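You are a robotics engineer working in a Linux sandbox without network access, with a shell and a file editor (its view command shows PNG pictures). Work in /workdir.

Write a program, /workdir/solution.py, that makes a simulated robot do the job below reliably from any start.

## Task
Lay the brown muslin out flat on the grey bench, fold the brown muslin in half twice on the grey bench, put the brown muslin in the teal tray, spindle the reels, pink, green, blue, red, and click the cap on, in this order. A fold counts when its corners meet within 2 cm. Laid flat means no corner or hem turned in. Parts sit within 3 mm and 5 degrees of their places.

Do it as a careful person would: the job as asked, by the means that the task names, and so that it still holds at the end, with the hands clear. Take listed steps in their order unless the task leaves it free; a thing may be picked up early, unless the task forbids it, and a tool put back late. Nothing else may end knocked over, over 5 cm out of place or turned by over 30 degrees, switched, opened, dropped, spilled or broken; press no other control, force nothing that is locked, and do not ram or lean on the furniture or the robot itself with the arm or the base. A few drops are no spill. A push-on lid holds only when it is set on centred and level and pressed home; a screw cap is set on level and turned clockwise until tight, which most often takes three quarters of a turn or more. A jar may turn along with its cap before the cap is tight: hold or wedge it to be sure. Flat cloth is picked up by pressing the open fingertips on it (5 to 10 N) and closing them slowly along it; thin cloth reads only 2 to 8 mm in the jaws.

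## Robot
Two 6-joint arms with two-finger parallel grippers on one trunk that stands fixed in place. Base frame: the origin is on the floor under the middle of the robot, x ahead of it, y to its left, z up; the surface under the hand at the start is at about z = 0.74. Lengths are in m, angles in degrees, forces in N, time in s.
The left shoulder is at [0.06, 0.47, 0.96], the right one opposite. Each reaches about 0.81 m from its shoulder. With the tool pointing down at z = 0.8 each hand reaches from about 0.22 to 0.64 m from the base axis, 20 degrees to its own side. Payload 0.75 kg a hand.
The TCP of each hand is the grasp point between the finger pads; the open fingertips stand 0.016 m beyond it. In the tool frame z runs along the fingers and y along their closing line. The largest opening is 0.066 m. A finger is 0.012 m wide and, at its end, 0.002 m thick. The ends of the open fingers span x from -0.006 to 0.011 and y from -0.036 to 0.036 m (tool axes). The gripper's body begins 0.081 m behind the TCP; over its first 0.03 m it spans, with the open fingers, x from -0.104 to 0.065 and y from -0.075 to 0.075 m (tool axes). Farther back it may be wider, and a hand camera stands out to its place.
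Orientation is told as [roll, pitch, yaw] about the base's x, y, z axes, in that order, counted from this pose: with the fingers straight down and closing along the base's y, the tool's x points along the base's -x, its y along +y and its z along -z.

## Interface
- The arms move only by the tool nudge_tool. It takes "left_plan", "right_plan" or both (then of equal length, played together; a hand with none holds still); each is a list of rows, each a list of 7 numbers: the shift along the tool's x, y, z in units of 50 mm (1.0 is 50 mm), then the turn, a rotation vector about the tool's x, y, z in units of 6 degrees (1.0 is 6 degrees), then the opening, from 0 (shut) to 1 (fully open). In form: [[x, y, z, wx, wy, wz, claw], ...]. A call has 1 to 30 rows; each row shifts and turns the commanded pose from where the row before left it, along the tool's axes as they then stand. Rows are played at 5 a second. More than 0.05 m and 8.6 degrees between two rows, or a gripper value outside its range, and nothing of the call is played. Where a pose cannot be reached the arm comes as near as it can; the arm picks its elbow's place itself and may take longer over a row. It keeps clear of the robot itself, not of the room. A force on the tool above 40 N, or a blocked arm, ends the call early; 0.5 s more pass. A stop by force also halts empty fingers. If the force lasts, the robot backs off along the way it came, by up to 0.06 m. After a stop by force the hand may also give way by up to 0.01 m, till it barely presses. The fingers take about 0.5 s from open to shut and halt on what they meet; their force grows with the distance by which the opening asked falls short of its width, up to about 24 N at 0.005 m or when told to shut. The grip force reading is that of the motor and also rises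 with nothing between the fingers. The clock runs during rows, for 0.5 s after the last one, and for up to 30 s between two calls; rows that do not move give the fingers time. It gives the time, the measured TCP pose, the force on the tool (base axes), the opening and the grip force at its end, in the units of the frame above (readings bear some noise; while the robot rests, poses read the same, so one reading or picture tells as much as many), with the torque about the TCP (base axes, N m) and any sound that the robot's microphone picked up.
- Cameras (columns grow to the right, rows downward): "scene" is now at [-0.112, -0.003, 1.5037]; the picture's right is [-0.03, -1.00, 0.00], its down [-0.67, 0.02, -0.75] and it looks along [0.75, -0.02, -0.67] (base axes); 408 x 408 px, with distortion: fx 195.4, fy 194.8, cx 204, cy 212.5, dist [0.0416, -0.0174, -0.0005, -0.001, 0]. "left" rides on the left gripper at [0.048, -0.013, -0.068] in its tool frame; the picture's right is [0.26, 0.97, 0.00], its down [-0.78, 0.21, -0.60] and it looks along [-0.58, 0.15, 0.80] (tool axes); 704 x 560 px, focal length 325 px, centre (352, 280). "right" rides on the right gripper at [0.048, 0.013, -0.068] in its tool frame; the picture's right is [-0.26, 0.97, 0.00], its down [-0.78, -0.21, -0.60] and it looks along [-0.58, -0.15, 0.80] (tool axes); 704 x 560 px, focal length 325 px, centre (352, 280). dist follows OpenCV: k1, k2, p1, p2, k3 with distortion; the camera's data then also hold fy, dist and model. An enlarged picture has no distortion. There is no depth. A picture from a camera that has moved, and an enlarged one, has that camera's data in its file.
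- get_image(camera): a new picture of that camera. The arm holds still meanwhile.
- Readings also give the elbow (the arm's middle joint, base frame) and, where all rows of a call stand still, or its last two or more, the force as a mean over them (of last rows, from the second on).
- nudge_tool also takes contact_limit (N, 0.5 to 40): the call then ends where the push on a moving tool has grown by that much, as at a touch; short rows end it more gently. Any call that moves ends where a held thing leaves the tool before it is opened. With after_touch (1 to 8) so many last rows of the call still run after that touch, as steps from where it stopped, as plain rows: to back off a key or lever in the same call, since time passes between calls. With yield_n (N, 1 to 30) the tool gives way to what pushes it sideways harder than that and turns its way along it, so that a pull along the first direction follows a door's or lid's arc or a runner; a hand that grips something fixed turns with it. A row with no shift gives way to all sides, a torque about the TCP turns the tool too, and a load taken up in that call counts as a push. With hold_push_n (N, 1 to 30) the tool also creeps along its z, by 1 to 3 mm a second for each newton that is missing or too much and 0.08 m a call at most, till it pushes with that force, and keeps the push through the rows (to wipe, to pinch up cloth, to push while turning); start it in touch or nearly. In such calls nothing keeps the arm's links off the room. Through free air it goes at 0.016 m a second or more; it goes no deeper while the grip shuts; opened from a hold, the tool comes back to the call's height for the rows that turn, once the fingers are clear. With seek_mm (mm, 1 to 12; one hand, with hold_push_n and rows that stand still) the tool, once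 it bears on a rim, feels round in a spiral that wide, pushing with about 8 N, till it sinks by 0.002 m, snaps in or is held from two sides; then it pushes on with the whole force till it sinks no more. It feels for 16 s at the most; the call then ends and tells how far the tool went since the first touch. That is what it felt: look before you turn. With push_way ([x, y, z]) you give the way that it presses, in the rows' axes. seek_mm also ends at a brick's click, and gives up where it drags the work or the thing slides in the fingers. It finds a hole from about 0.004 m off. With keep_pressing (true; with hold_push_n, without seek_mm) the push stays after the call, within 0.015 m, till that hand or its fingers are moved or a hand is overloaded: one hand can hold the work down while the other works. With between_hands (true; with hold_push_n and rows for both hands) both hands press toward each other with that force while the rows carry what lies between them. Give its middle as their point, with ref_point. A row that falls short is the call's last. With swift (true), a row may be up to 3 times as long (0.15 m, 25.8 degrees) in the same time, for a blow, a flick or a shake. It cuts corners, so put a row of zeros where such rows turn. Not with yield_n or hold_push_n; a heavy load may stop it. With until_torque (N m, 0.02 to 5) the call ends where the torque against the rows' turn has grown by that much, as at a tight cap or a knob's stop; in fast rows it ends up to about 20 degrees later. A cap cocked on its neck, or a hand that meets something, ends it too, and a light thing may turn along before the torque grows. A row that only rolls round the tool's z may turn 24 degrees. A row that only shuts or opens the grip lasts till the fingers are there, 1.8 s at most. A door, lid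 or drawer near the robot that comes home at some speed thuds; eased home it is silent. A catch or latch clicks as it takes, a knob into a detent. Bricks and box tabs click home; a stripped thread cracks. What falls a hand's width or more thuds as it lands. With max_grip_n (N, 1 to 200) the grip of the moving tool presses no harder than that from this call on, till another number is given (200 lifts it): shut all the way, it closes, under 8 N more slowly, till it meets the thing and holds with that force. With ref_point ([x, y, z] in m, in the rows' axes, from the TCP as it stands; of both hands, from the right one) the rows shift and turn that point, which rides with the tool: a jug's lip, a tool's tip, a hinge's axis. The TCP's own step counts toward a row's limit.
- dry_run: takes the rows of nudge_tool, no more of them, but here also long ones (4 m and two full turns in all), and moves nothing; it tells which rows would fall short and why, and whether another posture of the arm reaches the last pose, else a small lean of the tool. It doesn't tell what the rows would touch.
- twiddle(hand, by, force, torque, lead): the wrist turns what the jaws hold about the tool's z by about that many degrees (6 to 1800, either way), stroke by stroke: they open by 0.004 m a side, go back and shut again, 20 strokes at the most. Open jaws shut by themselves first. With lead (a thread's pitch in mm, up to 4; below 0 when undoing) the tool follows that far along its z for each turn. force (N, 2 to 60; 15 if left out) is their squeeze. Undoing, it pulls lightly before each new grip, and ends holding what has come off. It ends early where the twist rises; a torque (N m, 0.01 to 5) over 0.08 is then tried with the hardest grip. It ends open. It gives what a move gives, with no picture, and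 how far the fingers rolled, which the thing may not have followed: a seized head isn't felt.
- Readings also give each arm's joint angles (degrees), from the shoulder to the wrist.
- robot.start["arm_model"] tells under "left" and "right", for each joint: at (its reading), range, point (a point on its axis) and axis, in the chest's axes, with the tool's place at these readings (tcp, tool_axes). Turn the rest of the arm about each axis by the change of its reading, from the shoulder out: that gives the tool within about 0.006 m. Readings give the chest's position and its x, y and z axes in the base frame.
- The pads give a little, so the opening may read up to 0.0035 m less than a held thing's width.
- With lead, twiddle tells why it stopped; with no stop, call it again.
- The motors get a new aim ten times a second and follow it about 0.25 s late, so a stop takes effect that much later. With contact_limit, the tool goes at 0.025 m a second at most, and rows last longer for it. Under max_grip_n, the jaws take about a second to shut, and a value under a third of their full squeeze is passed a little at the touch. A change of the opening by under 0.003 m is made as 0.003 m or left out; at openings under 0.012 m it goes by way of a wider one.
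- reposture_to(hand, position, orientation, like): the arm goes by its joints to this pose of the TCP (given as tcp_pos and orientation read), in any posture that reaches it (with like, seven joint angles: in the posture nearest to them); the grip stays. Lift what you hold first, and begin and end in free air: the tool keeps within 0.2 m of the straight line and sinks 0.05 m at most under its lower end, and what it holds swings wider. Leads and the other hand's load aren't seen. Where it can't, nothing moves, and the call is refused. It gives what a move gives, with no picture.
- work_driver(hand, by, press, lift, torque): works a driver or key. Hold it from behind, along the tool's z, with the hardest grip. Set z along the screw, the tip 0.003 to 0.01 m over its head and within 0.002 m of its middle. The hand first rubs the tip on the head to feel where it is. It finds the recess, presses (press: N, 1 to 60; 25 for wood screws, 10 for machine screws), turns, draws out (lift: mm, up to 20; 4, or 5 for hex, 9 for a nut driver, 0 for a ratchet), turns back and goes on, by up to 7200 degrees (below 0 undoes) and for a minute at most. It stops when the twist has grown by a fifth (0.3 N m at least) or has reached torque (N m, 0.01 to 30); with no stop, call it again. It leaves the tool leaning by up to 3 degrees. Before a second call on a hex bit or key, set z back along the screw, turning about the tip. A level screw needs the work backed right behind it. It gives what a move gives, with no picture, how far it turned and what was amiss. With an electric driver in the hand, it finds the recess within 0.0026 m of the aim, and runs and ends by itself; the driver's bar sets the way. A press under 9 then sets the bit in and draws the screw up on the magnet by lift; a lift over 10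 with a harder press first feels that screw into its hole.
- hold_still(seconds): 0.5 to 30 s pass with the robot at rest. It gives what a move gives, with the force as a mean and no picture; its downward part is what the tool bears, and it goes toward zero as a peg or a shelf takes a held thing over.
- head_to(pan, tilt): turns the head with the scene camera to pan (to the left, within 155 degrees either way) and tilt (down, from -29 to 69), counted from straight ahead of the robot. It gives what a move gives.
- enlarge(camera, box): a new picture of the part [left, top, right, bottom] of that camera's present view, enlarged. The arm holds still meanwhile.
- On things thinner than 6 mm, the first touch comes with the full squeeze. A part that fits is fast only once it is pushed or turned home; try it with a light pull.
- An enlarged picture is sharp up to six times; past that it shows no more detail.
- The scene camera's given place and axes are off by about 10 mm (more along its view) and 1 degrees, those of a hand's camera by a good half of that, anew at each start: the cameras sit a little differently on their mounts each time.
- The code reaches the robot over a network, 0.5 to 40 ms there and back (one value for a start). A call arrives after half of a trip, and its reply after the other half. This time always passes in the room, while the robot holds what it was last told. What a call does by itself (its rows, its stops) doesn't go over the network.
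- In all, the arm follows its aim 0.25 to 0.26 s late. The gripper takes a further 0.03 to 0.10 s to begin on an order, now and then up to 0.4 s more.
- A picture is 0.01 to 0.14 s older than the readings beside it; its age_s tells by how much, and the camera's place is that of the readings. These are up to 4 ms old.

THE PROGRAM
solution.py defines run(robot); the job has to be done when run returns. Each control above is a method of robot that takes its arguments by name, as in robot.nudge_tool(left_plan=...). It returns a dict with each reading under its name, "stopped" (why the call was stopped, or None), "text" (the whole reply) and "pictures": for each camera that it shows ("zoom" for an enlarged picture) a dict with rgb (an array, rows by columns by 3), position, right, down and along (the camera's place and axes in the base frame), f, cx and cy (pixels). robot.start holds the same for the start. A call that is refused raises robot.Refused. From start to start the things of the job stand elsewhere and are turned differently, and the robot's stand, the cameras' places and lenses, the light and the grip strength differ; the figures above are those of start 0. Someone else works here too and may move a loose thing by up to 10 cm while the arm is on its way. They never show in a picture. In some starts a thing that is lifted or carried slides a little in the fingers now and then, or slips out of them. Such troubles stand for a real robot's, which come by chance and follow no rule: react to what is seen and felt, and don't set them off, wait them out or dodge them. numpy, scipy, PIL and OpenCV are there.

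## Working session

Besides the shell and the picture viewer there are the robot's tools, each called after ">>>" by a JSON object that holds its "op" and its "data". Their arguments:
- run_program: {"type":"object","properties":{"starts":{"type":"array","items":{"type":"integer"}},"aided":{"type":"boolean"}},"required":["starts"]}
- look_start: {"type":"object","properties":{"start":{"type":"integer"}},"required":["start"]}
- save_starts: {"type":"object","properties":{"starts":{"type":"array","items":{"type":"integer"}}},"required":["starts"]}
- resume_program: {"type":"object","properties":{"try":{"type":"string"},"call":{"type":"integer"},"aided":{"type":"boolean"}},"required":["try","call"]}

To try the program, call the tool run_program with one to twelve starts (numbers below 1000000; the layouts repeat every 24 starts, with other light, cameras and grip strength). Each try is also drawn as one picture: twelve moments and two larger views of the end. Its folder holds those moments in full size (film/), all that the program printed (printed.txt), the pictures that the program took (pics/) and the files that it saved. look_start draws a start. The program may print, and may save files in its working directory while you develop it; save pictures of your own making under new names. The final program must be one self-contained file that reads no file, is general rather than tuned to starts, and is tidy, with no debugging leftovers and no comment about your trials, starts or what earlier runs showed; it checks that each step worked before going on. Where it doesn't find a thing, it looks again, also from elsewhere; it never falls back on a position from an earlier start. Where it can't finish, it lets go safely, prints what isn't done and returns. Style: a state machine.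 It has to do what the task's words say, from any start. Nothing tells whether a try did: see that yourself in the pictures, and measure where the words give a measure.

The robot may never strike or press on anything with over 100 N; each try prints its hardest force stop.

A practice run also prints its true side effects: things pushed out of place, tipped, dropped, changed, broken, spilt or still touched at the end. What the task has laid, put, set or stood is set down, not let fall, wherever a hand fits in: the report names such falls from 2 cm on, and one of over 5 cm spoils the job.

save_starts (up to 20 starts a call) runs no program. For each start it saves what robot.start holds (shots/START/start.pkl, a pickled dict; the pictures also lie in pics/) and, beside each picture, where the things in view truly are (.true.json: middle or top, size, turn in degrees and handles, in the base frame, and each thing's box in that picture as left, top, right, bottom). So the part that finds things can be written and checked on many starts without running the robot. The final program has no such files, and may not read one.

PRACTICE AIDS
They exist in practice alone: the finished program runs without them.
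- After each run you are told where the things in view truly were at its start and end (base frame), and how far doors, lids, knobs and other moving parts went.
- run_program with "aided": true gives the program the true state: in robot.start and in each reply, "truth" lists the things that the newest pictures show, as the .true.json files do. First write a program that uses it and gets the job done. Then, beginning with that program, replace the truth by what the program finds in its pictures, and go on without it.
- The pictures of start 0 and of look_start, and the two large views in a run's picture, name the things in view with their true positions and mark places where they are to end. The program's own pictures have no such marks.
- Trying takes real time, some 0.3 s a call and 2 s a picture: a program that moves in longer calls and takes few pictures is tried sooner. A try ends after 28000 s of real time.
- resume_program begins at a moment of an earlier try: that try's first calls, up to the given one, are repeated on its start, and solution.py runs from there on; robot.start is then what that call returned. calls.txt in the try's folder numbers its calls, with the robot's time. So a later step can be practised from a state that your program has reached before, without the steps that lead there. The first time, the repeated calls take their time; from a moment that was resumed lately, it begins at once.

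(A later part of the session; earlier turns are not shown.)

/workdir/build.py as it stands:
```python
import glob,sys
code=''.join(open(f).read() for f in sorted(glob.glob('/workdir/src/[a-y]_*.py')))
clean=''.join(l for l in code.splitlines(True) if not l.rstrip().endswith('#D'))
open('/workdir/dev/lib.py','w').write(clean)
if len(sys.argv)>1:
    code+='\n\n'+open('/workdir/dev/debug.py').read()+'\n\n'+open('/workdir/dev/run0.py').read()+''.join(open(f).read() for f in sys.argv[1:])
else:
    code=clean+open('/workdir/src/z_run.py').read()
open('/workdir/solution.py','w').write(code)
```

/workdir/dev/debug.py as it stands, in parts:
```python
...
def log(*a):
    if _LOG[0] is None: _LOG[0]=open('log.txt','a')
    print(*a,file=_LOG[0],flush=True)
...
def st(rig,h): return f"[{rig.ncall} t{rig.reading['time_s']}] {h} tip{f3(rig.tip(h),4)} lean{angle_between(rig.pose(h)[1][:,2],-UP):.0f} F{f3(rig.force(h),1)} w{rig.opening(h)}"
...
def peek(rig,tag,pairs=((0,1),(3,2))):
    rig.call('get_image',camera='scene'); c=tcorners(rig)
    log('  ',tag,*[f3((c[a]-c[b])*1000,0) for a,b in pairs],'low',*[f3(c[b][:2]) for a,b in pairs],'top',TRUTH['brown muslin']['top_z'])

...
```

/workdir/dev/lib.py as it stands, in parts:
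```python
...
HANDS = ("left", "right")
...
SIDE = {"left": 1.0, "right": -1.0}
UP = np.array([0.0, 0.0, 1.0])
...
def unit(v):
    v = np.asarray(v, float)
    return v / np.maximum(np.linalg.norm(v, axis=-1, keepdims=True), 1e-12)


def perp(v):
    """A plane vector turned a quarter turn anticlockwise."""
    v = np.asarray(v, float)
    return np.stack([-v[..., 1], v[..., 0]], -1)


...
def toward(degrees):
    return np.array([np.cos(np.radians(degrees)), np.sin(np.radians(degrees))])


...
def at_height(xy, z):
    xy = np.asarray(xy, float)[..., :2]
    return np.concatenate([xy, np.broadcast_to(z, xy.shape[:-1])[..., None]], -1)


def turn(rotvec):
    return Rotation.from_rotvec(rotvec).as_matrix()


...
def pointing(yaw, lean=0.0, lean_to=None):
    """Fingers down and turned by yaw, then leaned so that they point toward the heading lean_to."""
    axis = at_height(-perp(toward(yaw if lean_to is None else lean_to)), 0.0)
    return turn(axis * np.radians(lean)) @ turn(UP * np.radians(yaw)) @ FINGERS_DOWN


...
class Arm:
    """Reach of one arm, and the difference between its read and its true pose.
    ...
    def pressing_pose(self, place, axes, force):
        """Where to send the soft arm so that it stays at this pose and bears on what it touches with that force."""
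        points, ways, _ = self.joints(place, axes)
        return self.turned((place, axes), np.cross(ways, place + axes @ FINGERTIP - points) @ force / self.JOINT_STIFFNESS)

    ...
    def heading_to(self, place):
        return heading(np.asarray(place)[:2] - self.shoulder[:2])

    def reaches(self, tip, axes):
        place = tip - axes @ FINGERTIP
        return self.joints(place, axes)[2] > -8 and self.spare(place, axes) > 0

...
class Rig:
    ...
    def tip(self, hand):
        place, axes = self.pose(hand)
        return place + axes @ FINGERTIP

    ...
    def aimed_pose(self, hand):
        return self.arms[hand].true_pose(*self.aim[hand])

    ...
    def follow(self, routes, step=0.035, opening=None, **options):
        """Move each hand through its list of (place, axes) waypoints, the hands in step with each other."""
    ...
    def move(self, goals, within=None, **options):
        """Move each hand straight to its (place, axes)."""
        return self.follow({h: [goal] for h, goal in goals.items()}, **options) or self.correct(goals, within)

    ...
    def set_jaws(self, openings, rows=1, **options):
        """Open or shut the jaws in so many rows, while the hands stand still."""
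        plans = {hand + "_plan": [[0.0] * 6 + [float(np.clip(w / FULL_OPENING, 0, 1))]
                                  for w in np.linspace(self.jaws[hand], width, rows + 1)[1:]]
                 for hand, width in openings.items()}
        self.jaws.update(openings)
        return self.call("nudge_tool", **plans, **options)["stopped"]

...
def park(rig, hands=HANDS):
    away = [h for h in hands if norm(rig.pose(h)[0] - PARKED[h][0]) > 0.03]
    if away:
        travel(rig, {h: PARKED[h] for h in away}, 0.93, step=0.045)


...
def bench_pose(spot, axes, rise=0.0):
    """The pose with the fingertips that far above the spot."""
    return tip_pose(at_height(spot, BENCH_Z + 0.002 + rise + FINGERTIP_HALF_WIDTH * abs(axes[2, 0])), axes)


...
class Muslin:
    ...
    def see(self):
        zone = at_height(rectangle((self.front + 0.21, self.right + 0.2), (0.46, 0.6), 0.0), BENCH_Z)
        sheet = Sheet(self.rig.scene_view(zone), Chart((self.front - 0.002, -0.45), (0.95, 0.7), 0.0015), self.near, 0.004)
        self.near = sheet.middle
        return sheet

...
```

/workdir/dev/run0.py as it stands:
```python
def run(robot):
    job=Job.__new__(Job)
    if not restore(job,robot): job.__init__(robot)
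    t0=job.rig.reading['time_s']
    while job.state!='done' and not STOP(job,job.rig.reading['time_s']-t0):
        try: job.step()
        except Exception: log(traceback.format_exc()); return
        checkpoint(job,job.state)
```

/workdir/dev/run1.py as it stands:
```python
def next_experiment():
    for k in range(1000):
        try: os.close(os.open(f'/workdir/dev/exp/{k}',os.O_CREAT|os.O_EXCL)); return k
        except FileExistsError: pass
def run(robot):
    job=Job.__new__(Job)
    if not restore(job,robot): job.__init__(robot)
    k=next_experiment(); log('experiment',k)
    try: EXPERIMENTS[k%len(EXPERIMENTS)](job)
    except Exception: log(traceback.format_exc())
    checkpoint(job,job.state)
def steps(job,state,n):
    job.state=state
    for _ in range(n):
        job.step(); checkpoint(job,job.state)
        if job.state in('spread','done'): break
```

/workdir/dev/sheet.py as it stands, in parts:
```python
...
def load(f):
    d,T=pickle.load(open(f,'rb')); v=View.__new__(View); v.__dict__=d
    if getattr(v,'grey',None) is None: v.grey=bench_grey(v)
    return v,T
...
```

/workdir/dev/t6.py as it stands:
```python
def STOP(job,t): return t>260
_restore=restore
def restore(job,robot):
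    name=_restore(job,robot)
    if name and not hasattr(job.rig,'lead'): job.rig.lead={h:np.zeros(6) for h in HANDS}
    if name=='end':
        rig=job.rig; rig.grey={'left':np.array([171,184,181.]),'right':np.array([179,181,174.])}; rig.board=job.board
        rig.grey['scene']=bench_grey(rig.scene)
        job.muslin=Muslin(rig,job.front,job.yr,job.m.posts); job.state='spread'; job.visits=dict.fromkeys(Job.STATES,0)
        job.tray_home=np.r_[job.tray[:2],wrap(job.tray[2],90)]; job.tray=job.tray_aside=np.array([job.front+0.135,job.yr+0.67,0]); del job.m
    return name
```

```bash
cd /workdir && cat runs/051*/log.txt | cut -c1-250 | tail -30; cat runs/052*/log.txt | cut -c1-250 | tail -30; ./m 4 330 $(ls -tr runs/051*/s[0-9]*.png runs/052*/s[0-9]*.png)
```

```text
s214 share 0.43 (0.427,-0.010 a41 c4.6 b13.8) (0.950,-0.068 a111 c0.6 b0.9) (0.950,0.047 a89 c1.1 b1.4) (0.420,-0.010 a35 c4.0 b20.5)
     true [[0.379, -0.051, 1.105], [0.376, -0.055, 1.106], [0.407, -0.018, 0.766], [0.412, -0.008, 0.771]] open 0.06 top 1.121
  draping [216 t316.1] left tip[0.5154, 0.0129, 1.0771] lean37 F[-0.2, -2.6, 1.5] w0.0018 [216 t316.1] right tip[0.3787, -0.0372, 1.0763] lean31 F[4.1, 3.8, 1.6] w0.0015
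  draping [218 t320.2] left tip[0.4327, 0.2477, 0.92] lean0 F[1.5, -3.4, -0.7] w0.0018 [218 t320.2] right tip[0.2952, 0.1965, 0.922] lean38 F[2.4, -1.2, -0.1] w0.0015
s219 share 0.14 (0.392,0.044 a81 c3.7 b5.2) (0.497,0.139 a111 c4.9 b4.3) (0.358,0.240 a93 c2.6 b3.6) (0.324,0.210 a108 c3.7 b8.1)
     true [[0.293, 0.192, 0.917], [0.291, 0.188, 0.917], [0.39, 0.047, 0.741], [0.391, 0.06, 0.741]] open 0.28 top 0.94
  lower [0.475, 0.088, 135.104, 0.002, 0.001] [0.392, 0.045, 82.062, 0.004, 0.004] -0.053 0.012
s224 share 0.43 (0.439,-0.012 a54 c8.7 b11.8) (0.950,-0.066 a111 c0.3 b1.1) (0.950,0.050 a89 c1.0 b1.2) (0.441,-0.003 a55 c5.9 b6.6)
     true [[0.378, -0.05, 1.105], [0.376, -0.054, 1.105], [0.412, -0.022, 0.768], [0.416, -0.007, 0.772]] open 0.06 top 1.123
  draping [226 t327.5] left tip[0.5157, 0.0147, 1.0741] lean36 F[-1.7, -3.2, 2.2] w0.0018 [226 t327.5] right tip[0.3789, -0.0371, 1.0767] lean32 F[5.4, 2.9, 1.7] w0.0015
  draping [228 t331.4] left tip[0.4327, 0.2481, 0.9192] lean0 F[0.7, -4.2, -0.2] w0.0018 [228 t331.4] right tip[0.296, 0.1938, 0.9207] lean37 F[1.2, -4.8, -0.1] w0.0015
s229 share 0.14 (0.394,0.042 a83 c3.5 b4.6) (0.499,0.133 a112 c5.3 b4.7) (0.356,0.238 a91 c2.7 b4.9) (0.322,0.208 a108 c3.3 b8.7)
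     true [[0.295, 0.19, 0.916], [0.292, 0.186, 0.916], [0.392, 0.044, 0.741], [0.394, 0.056, 0.741]] open 0.28 top 0.939
  lower [0.477, 0.086, 133.312, 0.002, 0.001] [0.394, 0.042, 82.934, 0.003, 0.005] -0.053 0.013
Traceback (most recent call last):
  File "<string>", line 9, in run
  File "solution.py", line 1615, in f2
    def f2(job): job.muslin.fold_twice(job.muslin.see()); job.muslin.see(); checkpoint(job,'twice')
                 ~~~~~~~~~~~~~~~~~~~~~^^^^^^^^^^^^^^^^^^
  File "solution.py", line 1436, in fold_twice
    self.fold(grips, np.array([0.45, -0.02]), toward(110), lambda hand, _: pointing(-25) if hand == "left" else pointing(65, 31), 1.0)
    ~~~~~~~~~^^^^^^^^^^^^^^^^^^^^^^^^^^^^^^^^^^^^^^^^^^^^^^^^^^^^^^^^^^^^^^^^^^^^^^^^^^^^^^^^^^^^^^^^^^^^^^^^^^^^^^^^^^^^^^^^^^^^^^^^^
  File "solution.py", line 1413, in fold
    corners, span = self.drape(grips, start, way, axes_at)
                    ~~~~~~~~~~^^^^^^^^^^^^^^^^^^^^^^^^^^^^
  File "solution.py", line 1408, in drape
    raise Trouble("the free half of the muslin does not lie down flat")
<run_path>.Trouble: the free half of the muslin does not lie down flat

== checkpoint 229 spread 331.4
restore /workdir/runs/051_start14/ck_0229_spread.pkl 0.0002
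experiment 0
s230 share 0.14 (0.394,0.042 a82 c3.0 b4.5) (0.497,0.109 a120 c3.6 b8.9) (0.359,0.237 a92 c2.5 b0.3) (0.324,0.203 a115 c2.1 b5.8)
     true [[0.294, 0.19, 0.916], [0.292, 0.186, 0.916], [0.392, 0.044, 0.741], [0.394, 0.056, 0.741]] open 0.28 top 0.939
Tip(index=0, point=array([0.39363907, 0.0465    ]), inward=array([0.270844  , 0.96262325]), angle=82.10562947267852, crooked=np.float64(0.003014048002029617), blunt=np.float64(0.0044974113192867505), corner=array([0.39408618, 0.04202487]))
way 115.60554700264125
s236 share 0.27 (0.391,0.044 a42 c4.4 b12.0) (0.594,0.178 a94 c4.1 b2.6) (0.519,0.275 a118 c0.4 b2.3) (0.329,0.208 a92 c2.6 b4.6)
     true [[0.373, 0.084, 0.822], [0.371, 0.08, 0.821], [0.387, 0.053, 0.741], [0.39, 0.064, 0.741]] open 0.25 top 0.848
s239 share 0.26 (0.390,0.046 a83 c2.6 b7.2) (0.577,0.133 a41 c8.0 b0.3) (0.524,0.267 a92 c0.5 b3.7) (0.329,0.208 a93 c2.6 b4.5)
     true [[0.398, 0.048, 0.757], [0.396, 0.044, 0.756], [0.386, 0.053, 0.741], [0.39, 0.064, 0.741]] open 0.24 top 0.784
[0.401, 0.052] [239 t340.0] right tip[0.3991, 0.0519, 0.7603] lean31 F[2.8, 2.2, 0.9] w0.0015 [239 t340.0] left tip[0.5346, 0.1147, 0.7593] lean0 F[-10.3, 3.2, 0.7] w0.0018
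s243 share 0.28 (0.400,0.034 a90 c2.0 b6.6) (0.565,0.107 a94 c2.3 b1.0) (0.523,0.268 a92 c0.5 b3.5) (0.329,0.208 a94 c2.4 b4.2)
     true [[0.409, 0.043, 0.747], [0.399, 0.036, 0.752], [0.386, 0.053, 0.741], [0.39, 0.064, 0.741]] open 0.26 top 0.77
== checkpoint 243 twice 347.0
press [249 t356.2] left tip[0.4032, 0.0461, 0.7432] lean0 F[-1.2, 2.2, 7.1] w0.0
s253 share 0.28 (0.398,0.033 a88 c1.6 b6.7) (0.565,0.108 a95 c2.0 b0.9) (0.523,0.269 a92 c0.5 b3.4) (0.329,0.208 a93 c2.7 b4.6)
     true [[0.408, 0.043, 0.744], [0.399, 0.036, 0.751], [0.386, 0.053, 0.741], [0.39, 0.064, 0.741]] open 0.27 top 0.77
== checkpoint 253 spread 361.4
```

```bash
cd /workdir && ls runs/071*/ runs/071*/film | head -60; ./m 3 420 runs/071*/g*.png runs/071*/s172.png; python - <<'E'
import json,glob
d=json.load(open('shots/14/pics/000_scene.true.json'))
for t in d['things']: print(t)
E
```

```text
runs/071_start14/:
calls.txt
ck.txt
ck_0155_gripped.pkl
ck_0167_held.pkl
ck_0172_fold_twice.pkl
film
film.png
g145.pkl
g145.png
g154.pkl
g154.png
h139.pkl
h139.png
h147.pkl
h147.png
log.txt
pics
printed.txt
s137.pkl
s137.png
s157.pkl
s157.png
s159.pkl
s159.png
s164.pkl
s164.png
s172.pkl
s172.png
solution.py

runs/071_start14/film:
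00_223s.png
01_235s.png
02_235s.png
03_249s.png
04_249s.png
05_265s.png
06_265s.png
07_266s.png
08_266s.png
09_267s.png
10_267s.png
11_272s.png
{'name': 'brown muslin', 'centre': [0.536, 0.073, 0.763], 'corners': [[0.489, 0.205, 0.746], [0.501, -0.018, 0.749], [0.609, 0.026, 0.756], [0.542, 0.184, 0.741]], 'top_z': 0.806, 'own_corners': [[0.502, 0.062, 0.741], [0.557, -0.037, 0.756], [0.5, 0.121, 0.789], [0.489, 0.205, 0.746]], 'lies_open': 0.18, 'box': [167, 192, 211, 213]}
{'name': 'grey bench', 'top': [0.68, 0.035, 0.74], 'size': [1.4, 0.78], 'yaw': -90.0}
{'name': 'tray', 'top': [0.434, 0.324, 0.745], 'size': [0.24, 0.24], 'yaw': -90.0}
{'name': 'pink lace reel', 'centre': [0.422, -0.282, 0.76], 'size': [0.056, 0.056, 0.022], 'yaw': -176.0, 'tilt': 0, 'foot_top_z': [0.749, 0.771], 'box': [254, 214, 267, 225]}
{'name': 'green lace reel', 'centre': [0.311, -0.159, 0.756], 'size': [0.052, 0.052, 0.022], 'yaw': -144.0, 'tilt': 13, 'foot_top_z': [0.739, 0.774], 'box': [233, 233, 245, 245]}
{'name': 'blue lace reel', 'centre': [0.392, -0.385, 0.756], 'size': [0.048, 0.048, 0.022], 'yaw': -86.0, 'tilt': 12, 'foot_top_z': [0.74, 0.772], 'box': [277, 220, 288, 231]}
{'name': 'red lace reel', 'centre': [0.314, -0.298, 0.758], 'size': [0.044, 0.044, 0.022], 'yaw': -81.0, 'tilt': 22, 'foot_top_z': [0.739, 0.778], 'box': [263, 233, 274, 244]}
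{'name': 'wooden end cap', 'centre': [0.47, -0.183, 0.757], 'size': [0.022, 0.022, 0.017], 'yaw': -60.0, 'tilt': 0, 'foot_top_z': [0.749, 0.766]}
{'name': 'small project board', 'centre': [0.47, -0.27, 0.744], 'size': [0.19, 0.3, 0.009], 'yaw': -90.0, 'tilt': 0, 'foot_top_z': [0.74, 0.749], 'box': [234, 193, 282, 239]}
{'name': 'reel spindle', 'centre': [0.56, -0.245, 0.805], 'size': [0.084, 0.084, 0.112], 'yaw': -90.0, 'tilt': 0, 'foot_top_z': [0.749, 0.861], 'box': [241, 186, 257, 206]}
{'name': 'teal tray', 'centre': [0.434, 0.324, 0.755], 'size': [0.25, 0.25, 0.03], 'yaw': -90.0, 'tilt': 0, 'foot_top_z': [0.74, 0.77], 'box': [105, 197, 168, 240]}
```

View /workdir/view/a.png

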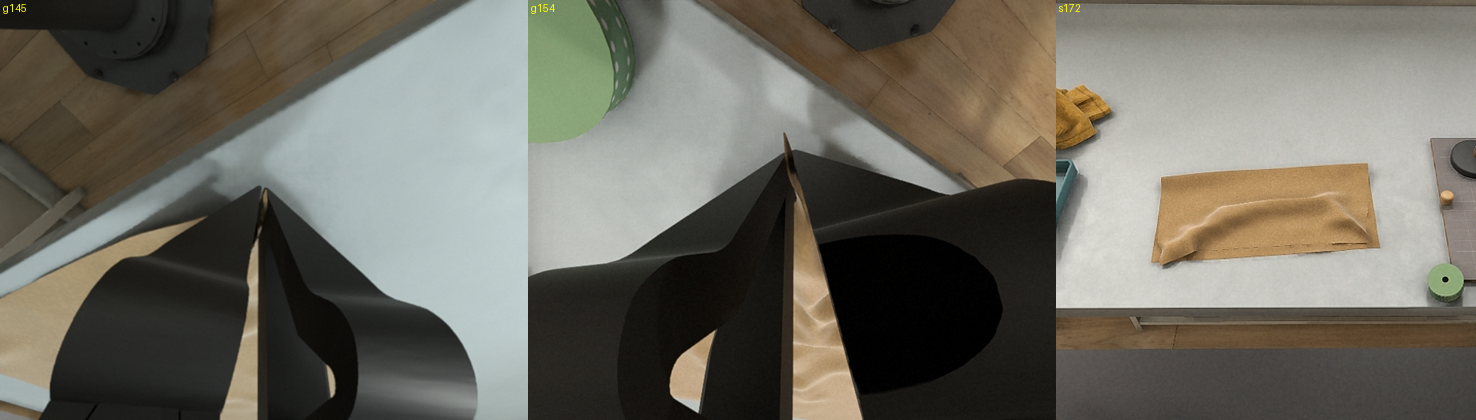

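```bash
cd /workdir && cat > dev/t26.py <<'E'
exec(open('/workdir/dev/t6.py').read()); exec(open('/workdir/dev/run1.py').read())
def down(job,out,rise,press):
    rig=job.rig; self=job.muslin
    along=unit((rig.tip('left')-rig.tip('right'))[:2])
    axes={h:rig.aimed_pose(h)[1] for h in HANDS}
    spots={h:rig.tip(h)[:2]+SIDE[h]*out*along for h in HANDS}
    poses={h:bench_pose(spots[h],axes[h],rise) for h in HANDS}
    if press: rig.follow({h:[p,rig.arms[h].pressing_pose(*p,-press*UP)] for h,p in poses.items()},0.008,pressing=True)
    else: rig.move(poses,step=0.008,within=0.002)
    log(*[st(rig,h) for h in HANDS]); peek(rig,'down')
    return spots,axes
def away(job,spots,axes):
    rig=job.rig; peek(rig,'open')
    rig.move({h:bench_pose(spots[h],axes[h],0.05) for h in HANDS},step=0.015)
    park(rig); job.muslin.see(); peek(rig,'end'); job.state='fold_twice'
def v1(job,out=0.0,rise=0.002,press=2.0,w=0.064):
    s,a=down(job,out,rise,press); job.rig.set_jaws({h:w for h in HANDS},rows=8); away(job,s,a)
def v2(job): v1(job,0.0,0.004,0)
def v3(job): v1(job,0.005,0.002,2.0)
def v4(job):
    rig=job.rig; s,a=down(job,0.0,0.005,0); rig.set_jaws({h:0.02 for h in HANDS},rows=3)
    along=unit(s['left']-s['right'])
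    s={h:s[h]+SIDE[h]*0.04*along+0.01*perp(along) for h in HANDS}
    rig.move({h:bench_pose(s[h],a[h],0.005) for h in HANDS},step=0.008); away(job,s,a)
EXPERIMENTS=[v1,v2,v3,v4]
E
rm -f dev/exp/*; python build.py dev/t26.py
```

```text
(no output)
```

>>> {"op": "resume_program", "data": {"try": "071_start14", "call": 167, "aided": true}}

```text
start 14: the program ran to its end; ended at 281 s after 8 calls; force stops 0; side effects: ck tray was pushed out of place; picture: runs/072_start14/film.png
truly, at the start (base frame, m): brown muslin middle [0.536, 0.073, 0.763], its own corners [[0.502, 0.062, 0.741], [0.557, -0.037, 0.756], [0.5, 0.121, 0.789], [0.489, 0.205, 0.746]], 18% lying open; grey bench top [0.68, 0.035, 0.74], turned -90.0 degrees; tray top [0.434, 0.324, 0.745], turned -90.0 degrees; pink lace reel middle [0.422, -0.282, 0.76], turned -176.0 degrees; green lace reel middle [0.311, -0.159, 0.756], turned -144.0 degrees; blue lace reel middle [0.392, -0.385, 0.756], turned -86.0 degrees; red lace reel middle [0.314, -0.298, 0.758], turned -81.0 degrees; wooden end cap middle [0.47, -0.183, 0.757], turned -60.0 degrees; small project board middle [0.47, -0.27, 0.744], turned -90.0 degrees; reel spindle middle [0.56, -0.245, 0.805], turned -90.0 degrees; teal tray middle [0.434, 0.324, 0.755], turned -90.0 degrees
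truly, at the end (base frame, m): brown muslin middle [0.455, 0.126, 0.743], its own corners [[0.376, -0.045, 0.748], [0.368, -0.053, 0.741], [0.373, 0.305, 0.743], [0.364, 0.294, 0.752]], 50% lying open; grey bench top [0.68, 0.035, 0.74], turned -90.0 degrees; tray top [0.418, 0.573, 0.745], turned -89.0 degrees; pink lace reel middle [0.422, -0.282, 0.76], turned -176.0 degrees; green lace reel middle [0.311, -0.159, 0.756], turned -144.0 degrees; blue lace reel middle [0.392, -0.385, 0.756], turned -86.0 degrees; red lace reel middle [0.314, -0.298, 0.758], turned -81.0 degrees; wooden end cap middle [0.47, -0.183, 0.757], turned -60.0 degrees; teal tray middle [0.418, 0.573, 0.755], turned -89.0 degrees; small project board middle [0.47, -0.27, 0.744], turned -90.0 degrees; reel spindle middle [0.56, -0.245, 0.805], turned -90.0 degrees; yellow t-shirt middle [0.643, 0.549, 0.772], its own corners (two of the hem, then the upper outer ends) [[0.564, 0.545, 0.741], [0.636, 0.553, 0.741], [0.692, 0.451, 0.741], [0.588, 0.626, 0.741]], the middle of its top edge [0.727, 0.527, 0.745], 20% lying open
```

>>> {"op": "resume_program", "data": {"try": "071_start14", "call": 167, "aided": true}}

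```text
start 14: the program ran to its end; ended at 274 s after 8 calls; force stops 0; side effects: ck tray was pushed out of place; picture: runs/073_start14/film.png
truly, at the start (base frame, m): brown muslin middle [0.536, 0.073, 0.763], its own corners [[0.502, 0.062, 0.741], [0.557, -0.037, 0.756], [0.5, 0.121, 0.789], [0.489, 0.205, 0.746]], 18% lying open; grey bench top [0.68, 0.035, 0.74], turned -90.0 degrees; tray top [0.434, 0.324, 0.745], turned -90.0 degrees; pink lace reel middle [0.422, -0.282, 0.76], turned -176.0 degrees; green lace reel middle [0.311, -0.159, 0.756], turned -144.0 degrees; blue lace reel middle [0.392, -0.385, 0.756], turned -86.0 degrees; red lace reel middle [0.314, -0.298, 0.758], turned -81.0 degrees; wooden end cap middle [0.47, -0.183, 0.757], turned -60.0 degrees; small project board middle [0.47, -0.27, 0.744], turned -90.0 degrees; reel spindle middle [0.56, -0.245, 0.805], turned -90.0 degrees; teal tray middle [0.434, 0.324, 0.755], turned -90.0 degrees
truly, at the end (base frame, m): brown muslin middle [0.456, 0.126, 0.743], its own corners [[0.378, -0.044, 0.749], [0.372, -0.054, 0.741], [0.371, 0.303, 0.742], [0.363, 0.294, 0.748]], 50% lying open; grey bench top [0.68, 0.035, 0.74], turned -90.0 degrees; tray top [0.418, 0.573, 0.745], turned -89.0 degrees; pink lace reel middle [0.422, -0.282, 0.76], turned -176.0 degrees; green lace reel middle [0.311, -0.159, 0.756], turned -144.0 degrees; blue lace reel middle [0.392, -0.385, 0.756], turned -86.0 degrees; red lace reel middle [0.314, -0.298, 0.758], turned -81.0 degrees; wooden end cap middle [0.47, -0.183, 0.757], turned -60.0 degrees; teal tray middle [0.418, 0.573, 0.755], turned -89.0 degrees; small project board middle [0.47, -0.27, 0.744], turned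 -90.0 degrees; reel spindle middle [0.56, -0.245, 0.805], turned -90.0 degrees; yellow t-shirt middle [0.643, 0.549, 0.772], its own corners (two of the hem, then the upper outer ends) [[0.564, 0.545, 0.741], [0.636, 0.553, 0.741], [0.692, 0.451, 0.741], [0.588, 0.626, 0.741]], the middle of its top edge [0.727, 0.527, 0.745], 20% lying open
```

>>> {"op": "resume_program", "data": {"try": "071_start14", "call": 167, "aided": true}}

```text
start 14: the program ran to its end; ended at 275 s after 8 calls; force stops 0; side effects: ck tray was pushed out of place; picture: runs/074_start14/film.png
truly, at the start (base frame, m): brown muslin middle [0.536, 0.073, 0.763], its own corners [[0.502, 0.062, 0.741], [0.557, -0.037, 0.756], [0.5, 0.121, 0.789], [0.489, 0.205, 0.746]], 18% lying open; grey bench top [0.68, 0.035, 0.74], turned -90.0 degrees; tray top [0.434, 0.324, 0.745], turned -90.0 degrees; pink lace reel middle [0.422, -0.282, 0.76], turned -176.0 degrees; green lace reel middle [0.311, -0.159, 0.756], turned -144.0 degrees; blue lace reel middle [0.392, -0.385, 0.756], turned -86.0 degrees; red lace reel middle [0.314, -0.298, 0.758], turned -81.0 degrees; wooden end cap middle [0.47, -0.183, 0.757], turned -60.0 degrees; small project board middle [0.47, -0.27, 0.744], turned -90.0 degrees; reel spindle middle [0.56, -0.245, 0.805], turned -90.0 degrees; teal tray middle [0.434, 0.324, 0.755], turned -90.0 degrees
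truly, at the end (base frame, m): brown muslin middle [0.455, 0.124, 0.742], its own corners [[0.375, -0.042, 0.749], [0.369, -0.055, 0.741], [0.374, 0.302, 0.742], [0.364, 0.293, 0.754]], 49% lying open; grey bench top [0.68, 0.035, 0.74], turned -90.0 degrees; tray top [0.418, 0.573, 0.745], turned -89.0 degrees; pink lace reel middle [0.422, -0.282, 0.76], turned -176.0 degrees; green lace reel middle [0.311, -0.159, 0.756], turned -144.0 degrees; blue lace reel middle [0.392, -0.385, 0.756], turned -86.0 degrees; red lace reel middle [0.314, -0.298, 0.758], turned -81.0 degrees; wooden end cap middle [0.47, -0.183, 0.757], turned -60.0 degrees; teal tray middle [0.418, 0.573, 0.755], turned -89.0 degrees; small project board middle [0.47, -0.27, 0.744], turned -90.0 degrees; reel spindle middle [0.56, -0.245, 0.805], turned -90.0 degrees; yellow t-shirt middle [0.643, 0.549, 0.772], its own corners (two of the hem, then the upper outer ends) [[0.564, 0.545, 0.741], [0.636, 0.553, 0.741], [0.692, 0.451, 0.741], [0.588, 0.626, 0.741]], the middle of its top edge [0.727, 0.527, 0.745], 20% lying open
```

>>> {"op": "resume_program", "data": {"try": "071_start14", "call": 167, "aided": true}}

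```text
start 14: the program ran to its end; ended at 276 s after 9 calls; force stops 0; side effects: ck tray was pushed out of place; picture: runs/075_start14/film.png
truly, at the start (base frame, m): brown muslin middle [0.536, 0.073, 0.763], its own corners [[0.502, 0.062, 0.741], [0.557, -0.037, 0.756], [0.5, 0.121, 0.789], [0.489, 0.205, 0.746]], 18% lying open; grey bench top [0.68, 0.035, 0.74], turned -90.0 degrees; tray top [0.434, 0.324, 0.745], turned -90.0 degrees; pink lace reel middle [0.422, -0.282, 0.76], turned -176.0 degrees; green lace reel middle [0.311, -0.159, 0.756], turned -144.0 degrees; blue lace reel middle [0.392, -0.385, 0.756], turned -86.0 degrees; red lace reel middle [0.314, -0.298, 0.758], turned -81.0 degrees; wooden end cap middle [0.47, -0.183, 0.757], turned -60.0 degrees; small project board middle [0.47, -0.27, 0.744], turned -90.0 degrees; reel spindle middle [0.56, -0.245, 0.805], turned -90.0 degrees; teal tray middle [0.434, 0.324, 0.755], turned -90.0 degrees
truly, at the end (base frame, m): brown muslin middle [0.454, 0.117, 0.743], its own corners [[0.389, -0.055, 0.749], [0.382, -0.069, 0.741], [0.355, 0.286, 0.742], [0.354, 0.28, 0.751]], 50% lying open; grey bench top [0.68, 0.035, 0.74], turned -90.0 degrees; tray top [0.418, 0.573, 0.745], turned -89.0 degrees; pink lace reel middle [0.422, -0.282, 0.76], turned -176.0 degrees; green lace reel middle [0.311, -0.159, 0.756], turned -144.0 degrees; blue lace reel middle [0.392, -0.385, 0.756], turned -86.0 degrees; red lace reel middle [0.314, -0.298, 0.758], turned -81.0 degrees; wooden end cap middle [0.47, -0.183, 0.757], turned -60.0 degrees; teal tray middle [0.418, 0.573, 0.755], turned -89.0 degrees; small project board middle [0.47, -0.27, 0.744], turned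 -90.0 degrees; reel spindle middle [0.56, -0.245, 0.805], turned -90.0 degrees; yellow t-shirt middle [0.643, 0.549, 0.772], its own corners (two of the hem, then the upper outer ends) [[0.564, 0.545, 0.741], [0.636, 0.553, 0.741], [0.692, 0.451, 0.741], [0.588, 0.626, 0.741]], the middle of its top edge [0.727, 0.527, 0.745], 20% lying open
```

```bash
cd /workdir && C=2 H=480 ./shown 4 's[0-9]*'
```

```text
13:57:59
runs/072_start14/
[168 t267.2] left tip[0.3671, 0.2725, 0.7439] lean0 F[1.8, -1.9, 12.2] w0.0012 [168 t267.2] right tip[0.393, -0.0476, 0.7434] lean0 F[-1.5, -1.6, 3.4] w0.0016
   down [2.0, 11.0, 2.0] [2.0, -4.0, 16.0] low [0.384, -0.067] [0.356, 0.285] top 0.762
   open [7.0, 7.0, 7.0] [-9.0, -11.0, 10.0] low [0.373, -0.052] [0.375, 0.305] top 0.758
     true [[0.378, -0.044, 0.748], [0.37, -0.052, 0.741], [0.374, 0.306, 0.743], [0.365, 0.295, 0.752]] open 0.5 top 0.758
   end [8.0, 8.0, 7.0] [-9.0, -11.0, 9.0] low [0.37, -0.052] [0.374, 0.306] top 0.758
runs/073_start14/
[168 t266.9] left tip[0.367, 0.2727, 0.7454] lean0 F[0.9, -2.1, 2.1] w0.0012 [168 t266.9] right tip[0.3934, -0.0473, 0.7459] lean0 F[-2.6, -2.4, 0.5] w0.0016
   down [3.0, 12.0, 4.0] [2.0, -4.0, 16.0] low [0.384, -0.067] [0.356, 0.285] top 0.763
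   open [6.0, 10.0, 8.0] [-7.0, -8.0, 7.0] low [0.374, -0.053] [0.372, 0.303] top 0.759
     true [[0.38, -0.043, 0.749], [0.374, -0.053, 0.741], [0.372, 0.304, 0.742], [0.364, 0.295, 0.748]] open 0.5 top 0.759
   end [6.0, 10.0, 8.0] [-8.0, -9.0, 6.0] low [0.374, -0.053] [0.372, 0.304] top 0.759
runs/074_start14/
[168 t267.4] left tip[0.3657, 0.2741, 0.744] lean1 F[0.6, -3.6, 7.9] w0.0012 [168 t267.4] right tip[0.3923, -0.0502, 0.7434] lean0 F[-2.0, 0.5, 2.8] w0.0016
   down [3.0, 10.0, 2.0] [1.0, -2.0, 16.0] low [0.383, -0.068] [0.356, 0.285] top 0.762
   open [5.0, 13.0, 8.0] [-10.0, -10.0, 10.0] low [0.375, -0.054] [0.377, 0.307] top 0.758
     true [[0.377, -0.041, 0.749], [0.371, -0.054, 0.741], [0.375, 0.303, 0.742], [0.365, 0.294, 0.754]] open 0.49 top 0.757
   end [6.0, 13.0, 8.0] [-10.0, -9.0, 12.0] low [0.371, -0.054] [0.375, 0.303] top 0.757
runs/075_start14/
[168 t266.9] left tip[0.3671, 0.2723, 0.7468] lean1 F[1.1, -2.0, 2.1] w0.0012 [168 t266.9] right tip[0.3938, -0.0471, 0.7473] lean0 F[-2.6, -2.8, 0.4] w0.0016
   down [3.0, 12.0, 5.0] [2.0, -4.0, 17.0] low [0.384, -0.067] [0.356, 0.285] top 0.765
   open [7.0, 14.0, 8.0] [-1.0, -6.0, 9.0] low [0.384, -0.068] [0.356, 0.287] top 0.761
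     true [[0.391, -0.054, 0.749], [0.384, -0.068, 0.741], [0.356, 0.287, 0.742], [0.355, 0.281, 0.751]] open 0.5 top 0.761
   end [7.0, 14.0, 8.0] [-1.0, -6.0, 9.0] low [0.384, -0.068] [0.356, 0.287] top 0.761
```

View /workdir/view/a.png

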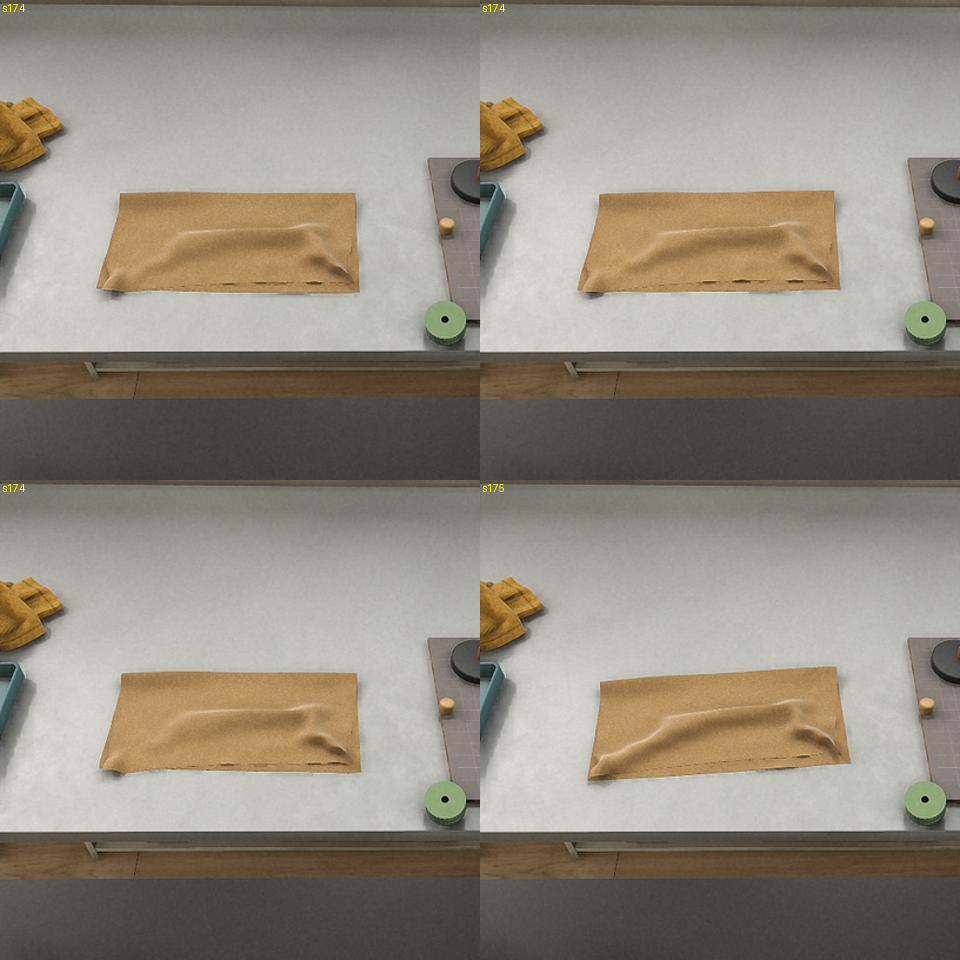

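```bash
cd /workdir && cat /tmp/fk.py | head -60; grep -n "DRAPE\|RETURN_ROUTE\|HELD_INSET\|FOLD_BITE" dev/g_drape.py.txt | head -8; grep -n "^DRAPE\|^RETURN\|^FOLD" runs/051_start14/solution.py; sed -n '/def drape/,/def fold_twice/p' runs/051_start14/solution.py
```

```text
import sys; sys.path.insert(0,'/workdir/dev')
from fake import *
for front,right in ((0.28,-0.1),(0.23,-0.05)):
    rig=Rig(Fake(14)); rig.move(PARKED); rig.robot.trace=[]
    m=Muslin(rig,front,right,[]); x,y=m.place; m.aim=lambda h,g,b,e:g; m.see_close=lambda h,s:m.see()
    def go(name,fn,*sheets):
        q=list(sheets); m.see=lambda:q.pop(0) if len(q)>1 else q[0]
        try: fn()
        except Trouble as e: print('TROUBLE',name,e); m.put_down(); park(rig)
        report(name,rig)
    y1=0.355-0.352; f=front
    go('fold1',lambda:m.fold_once(rect(x,x+0.352,y,y+0.352,front)),rect(f+0.02,f+0.197,y1,y1+0.352,front),rect(f+0.07,f+0.25,y1,y1+0.352,front))
    go('fold2',lambda:m.fold_twice(rect(f+0.07,f+0.25,y1,y1+0.352,front)),rect(f+0.02,f+0.195,0,0.163,front),rect(f+0.02,f+0.195,0.03,0.205,front))
    sq=rect(f+0.02,f+0.195,0.03,0.205,front)
    go('stow',lambda:m.lay_in_tray(sq,np.array([front+0.135,right+0.67,0])),sq)
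10:FOLD_BITE, PAT_PRESS = 0.018, 5.0
18:DRAPE_FROM, DRAPE_HEADING, DRAPE_LENGTH = np.array([0.455, -0.015]), 108.0, 0.255
19:DRAPE_ROUTE = (((0.04, 0.335),), ((0.27, 0.315), (0.5, 0.285), (0.78, 0.23), (1.0, 0.18)))
20:RETURN_ROUTE = (((0.25, 0.16), (0.5, 0.125), (0.72, 0.085)), ((0.7, 0.042), (1.0, 0.019)))
21:HELD_INSET = (0.011, 0.009)     # the fingertips' place from a corner that they lay down: along the strip and across it
353:            self.take(hand, grip, FOLD_BITE, exactly=True)
387:        grips = {h: self.take(h, grip, FOLD_BITE + 0.002, exactly=True) for h, grip in grips.items()}
391:        for route in RETURN_ROUTE:
1070:FOLD_BITE, FOLD_SLACK = 0.018, -0.002
1071:FOLD_SHORT, FOLD_INSET = 0.004, 0.01        # where the fingertips let a corner go, counted from the corner below
1075:DRAPE_ROUTE = ((0.01, 0.335), (0.07, 0.315), (0.13, 0.285), (0.2, 0.23), (0.255, 0.18))
1077:FOLD_ROUTE = ((0.25, 0.165), (0.5, 0.13), (0.75, 0.085), (0.92, 0.04), (1.0, 0.014))
    def drape(self, grips, start, way, axes_at):
        """Lift an end of the cloth, and lower it so that the free half lies down flat behind the hands.

        Gives that half's corner for each hand, and the span of the hands."""
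        rig = self.rig
        self.hover(grips)
        grips = {h: self.take(h, grip, FOLD_BITE, exactly=True) for h, grip in grips.items()}
        apart = grips["left"].spot - grips["right"].spot
        span, across = norm(apart) + FOLD_SLACK, perp(way) * np.sign(perp(way) @ apart)
        here, starts = {h: grips[h].spot for h in HANDS}, {h: start + SIDE[h] * span / 2 * across for h in HANDS}
        lift = ((0.2, 0.1), (0.5, 0.25), (0.8, 0.36), (1.0, 0.37))
        for _ in range(3):
            self.carry({h: [(at_height(xy, BENCH_Z + up), axes_at(h, xy))
                            for t, up in lift for xy in [here[h] + t * (starts[h] - here[h])]] for h in HANDS}, 0.035, 0.004)
            self.see()  #D
            for part in (DRAPE_ROUTE[:1], DRAPE_ROUTE[1:]):
                self.carry({h: [(at_height(xy, BENCH_Z + up), axes_at(h, xy))
                                for ahead, up in part for xy in [starts[h] + ahead * way]] for h in HANDS}, 0.03, 0.004)
                log('  draping', st(rig, 'left'), st(rig, 'right'))  #D
            sheet = self.see()
            tips = {h: sheet.tip_toward(heading(SIDE[h] * across - way)) for h in HANDS}
            end = tips["left"].corner - tips["right"].corner
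            log('  lower', *[f3([*t.corner, t.angle, t.crooked, t.blunt]) for t in tips.values()], f3(norm(end) - span), f3(end @ way))  #D
            if all(map(is_square, tips.values())) and 0.005 < norm(end) - span < 0.045 and abs(unit(end) @ way) < 0.15:
                return {h: tip.corner for h, tip in tips.items()}, span
            here, lift = {h: rig.tip(h)[:2] for h in HANDS}, ((0.3, 0.27), (0.8, 0.36), (1.0, 0.37))
        raise Trouble("the free half of the muslin does not lie down flat")

    def fold(self, grips, start, way, axes_at, lead):
        """Fold the held end onto the free one; lead tells how much the right hand's corner counts in the aim."""
        rig = self.rig
        corners, span = self.drape(grips, start, way, axes_at)
        across = unit(corners["left"] - corners["right"])
        inward = perp(across) * np.sign(perp(across) @ way)
        middle = (lead * (corners["right"] + (FOLD_INSET + span / 2) * across)
                  + (1 - lead) * (corners["left"] - (FOLD_INSET + span / 2) * across) + FOLD_SHORT * inward)
        here, goals = {h: rig.tip(h)[:2] for h in HANDS}, {h: middle + SIDE[h] * span / 2 * across for h in HANDS}
        for part, step in ((FOLD_ROUTE[:3], 0.02), (FOLD_ROUTE[3:], 0.015)):
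            self.carry({h: [(at_height(xy, BENCH_Z + up), axes_at(h, xy))
                            for t, up in part for xy in [here[h] + t * (goals[h] - here[h])]] for h in HANDS}, step, 0.003)
        log('  over', f3(goals['left']), f3(goals['right']), st(rig, 'left'), st(rig, 'right'))  #D
        self.see(); [save(f'o{rig.ncall:03d}{h}', rig.look(h)) for h in HANDS]  #D
        self.release(HANDS)

    def fold_once(self, sheet):
        """Near hem onto far hem."""
        near_right, _, _, near_left = sheet.corners()
        self.fold({"left": self.corner_grip("left", near_left), "right": self.corner_grip("right", near_right)},
                  np.array([max(self.front - 0.015, 0.265), 0.17]), toward(0), lambda hand, _: pointing(-SIDE[hand] * 45), 0.5)

    def fold_twice(self, sheet):
```

```bash
cd /workdir && export OMP_NUM_THREADS=1 && cat > /tmp/r1.py <<'E'
import sys,pickle; sys.path.insert(0,'/workdir/dev')
from lib import *
s=pickle.load(open('/workdir/shots/14/start.pkl','rb'))
A={h:Arm(h,s) for h in HANDS}
def leans(h,tip,yaw):
    pivot = at_height(-perp(toward(A[h].heading_to(tip))), 0.0)
    ok=[l for l in range(-45,91,3) if A[h].reaches(np.array(tip),turn(pivot*np.radians(l))@pointing(yaw))]
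    r=[];
    for l in ok:
        if r and r[-1][1]==l-3: r[-1][1]=l
        else: r.append([l,l])
    return r
for x in (0.23,0.18):
  for y in (0.29,0.31,0.34):
    for z in (0.99,1.1): print('L',x,y,z,leans('left',(x,y,z),-45),'  R',leans('right',(x,y-0.32,z),45))
for x in (0.64,0.59):
  for y in (0.29,0.31,0.34): print('L',x,y,leans('left',(x,y,0.756),-45),'  R',leans('right',(x,y-0.32,0.756),45))
for p in ((0.32,-0.03),(0.27,0.0),(0.34,-0.03),(0.29,0.0)):
  print(p,[l for l in range(0,45,3) if A['right'].reaches(np.r_[p,0.742],pointing(45,l))],[l for l in range(0,45,3) if A['left'].reaches(np.r_[p,0.742]+[0.145,0,0],pointing(-45,l))])
E
python /tmp/r1.py
```

```text
L 0.23 0.29 0.99 [[-45, 3]]   R [[-18, 51]]
L 0.23 0.29 1.1 [[-24, 3]]   R [[0, 63]]
L 0.23 0.31 0.99 [[-45, 0]]   R [[-15, 51]]
L 0.23 0.31 1.1 [[-27, 0]]   R [[6, 63]]
L 0.23 0.34 0.99 [[-45, -3]]   R [[-6, 51]]
L 0.23 0.34 1.1 [[-27, -3]]   R [[12, 63]]
L 0.18 0.29 0.99 [[-45, -6]]   R [[-21, 51]]
L 0.18 0.29 1.1 [[-27, -6]]   R [[-3, 63]]
L 0.18 0.31 0.99 [[-45, -12]]   R [[-18, 51]]
L 0.18 0.31 1.1 [[-27, -12]]   R [[0, 63]]
L 0.18 0.34 0.99 [[-45, -15]]   R [[-9, 51]]
L 0.18 0.34 1.1 [[-27, -15]]   R [[9, 63]]
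L 0.64 0.29 [[6, 36]]   R [[45, 51]]
L 0.64 0.31 [[3, 36]]   R []
L 0.64 0.34 [[3, 36]]   R []
L 0.59 0.29 [[-9, 33]]   R [[30, 45]]
L 0.59 0.31 [[-9, 33]]   R [[33, 48]]
L 0.59 0.34 [[-12, 30]]   R [[42, 48]]
(0.32, -0.03) [0, 3, 6, 9, 12, 15, 18, 21, 24, 27, 30, 33, 36] [15, 18, 21, 24, 27, 30, 33, 36, 39]
(0.27, 0.0) [0, 3, 6, 9, 12, 15, 18, 21, 24, 27, 30, 33, 36, 39] [0, 3, 6, 9, 12, 15, 18, 21, 24, 27, 30, 33, 36]
(0.34, -0.03) [0, 3, 6, 9, 12, 15, 18, 21, 24, 27, 30, 33] [21, 24, 27, 30, 33, 36, 39, 42]
(0.29, 0.0) [0, 3, 6, 9, 12, 15, 18, 21, 24, 27, 30, 33, 36, 39] [3, 6, 9, 12, 15, 18, 21, 24, 27, 30, 33, 36]
```

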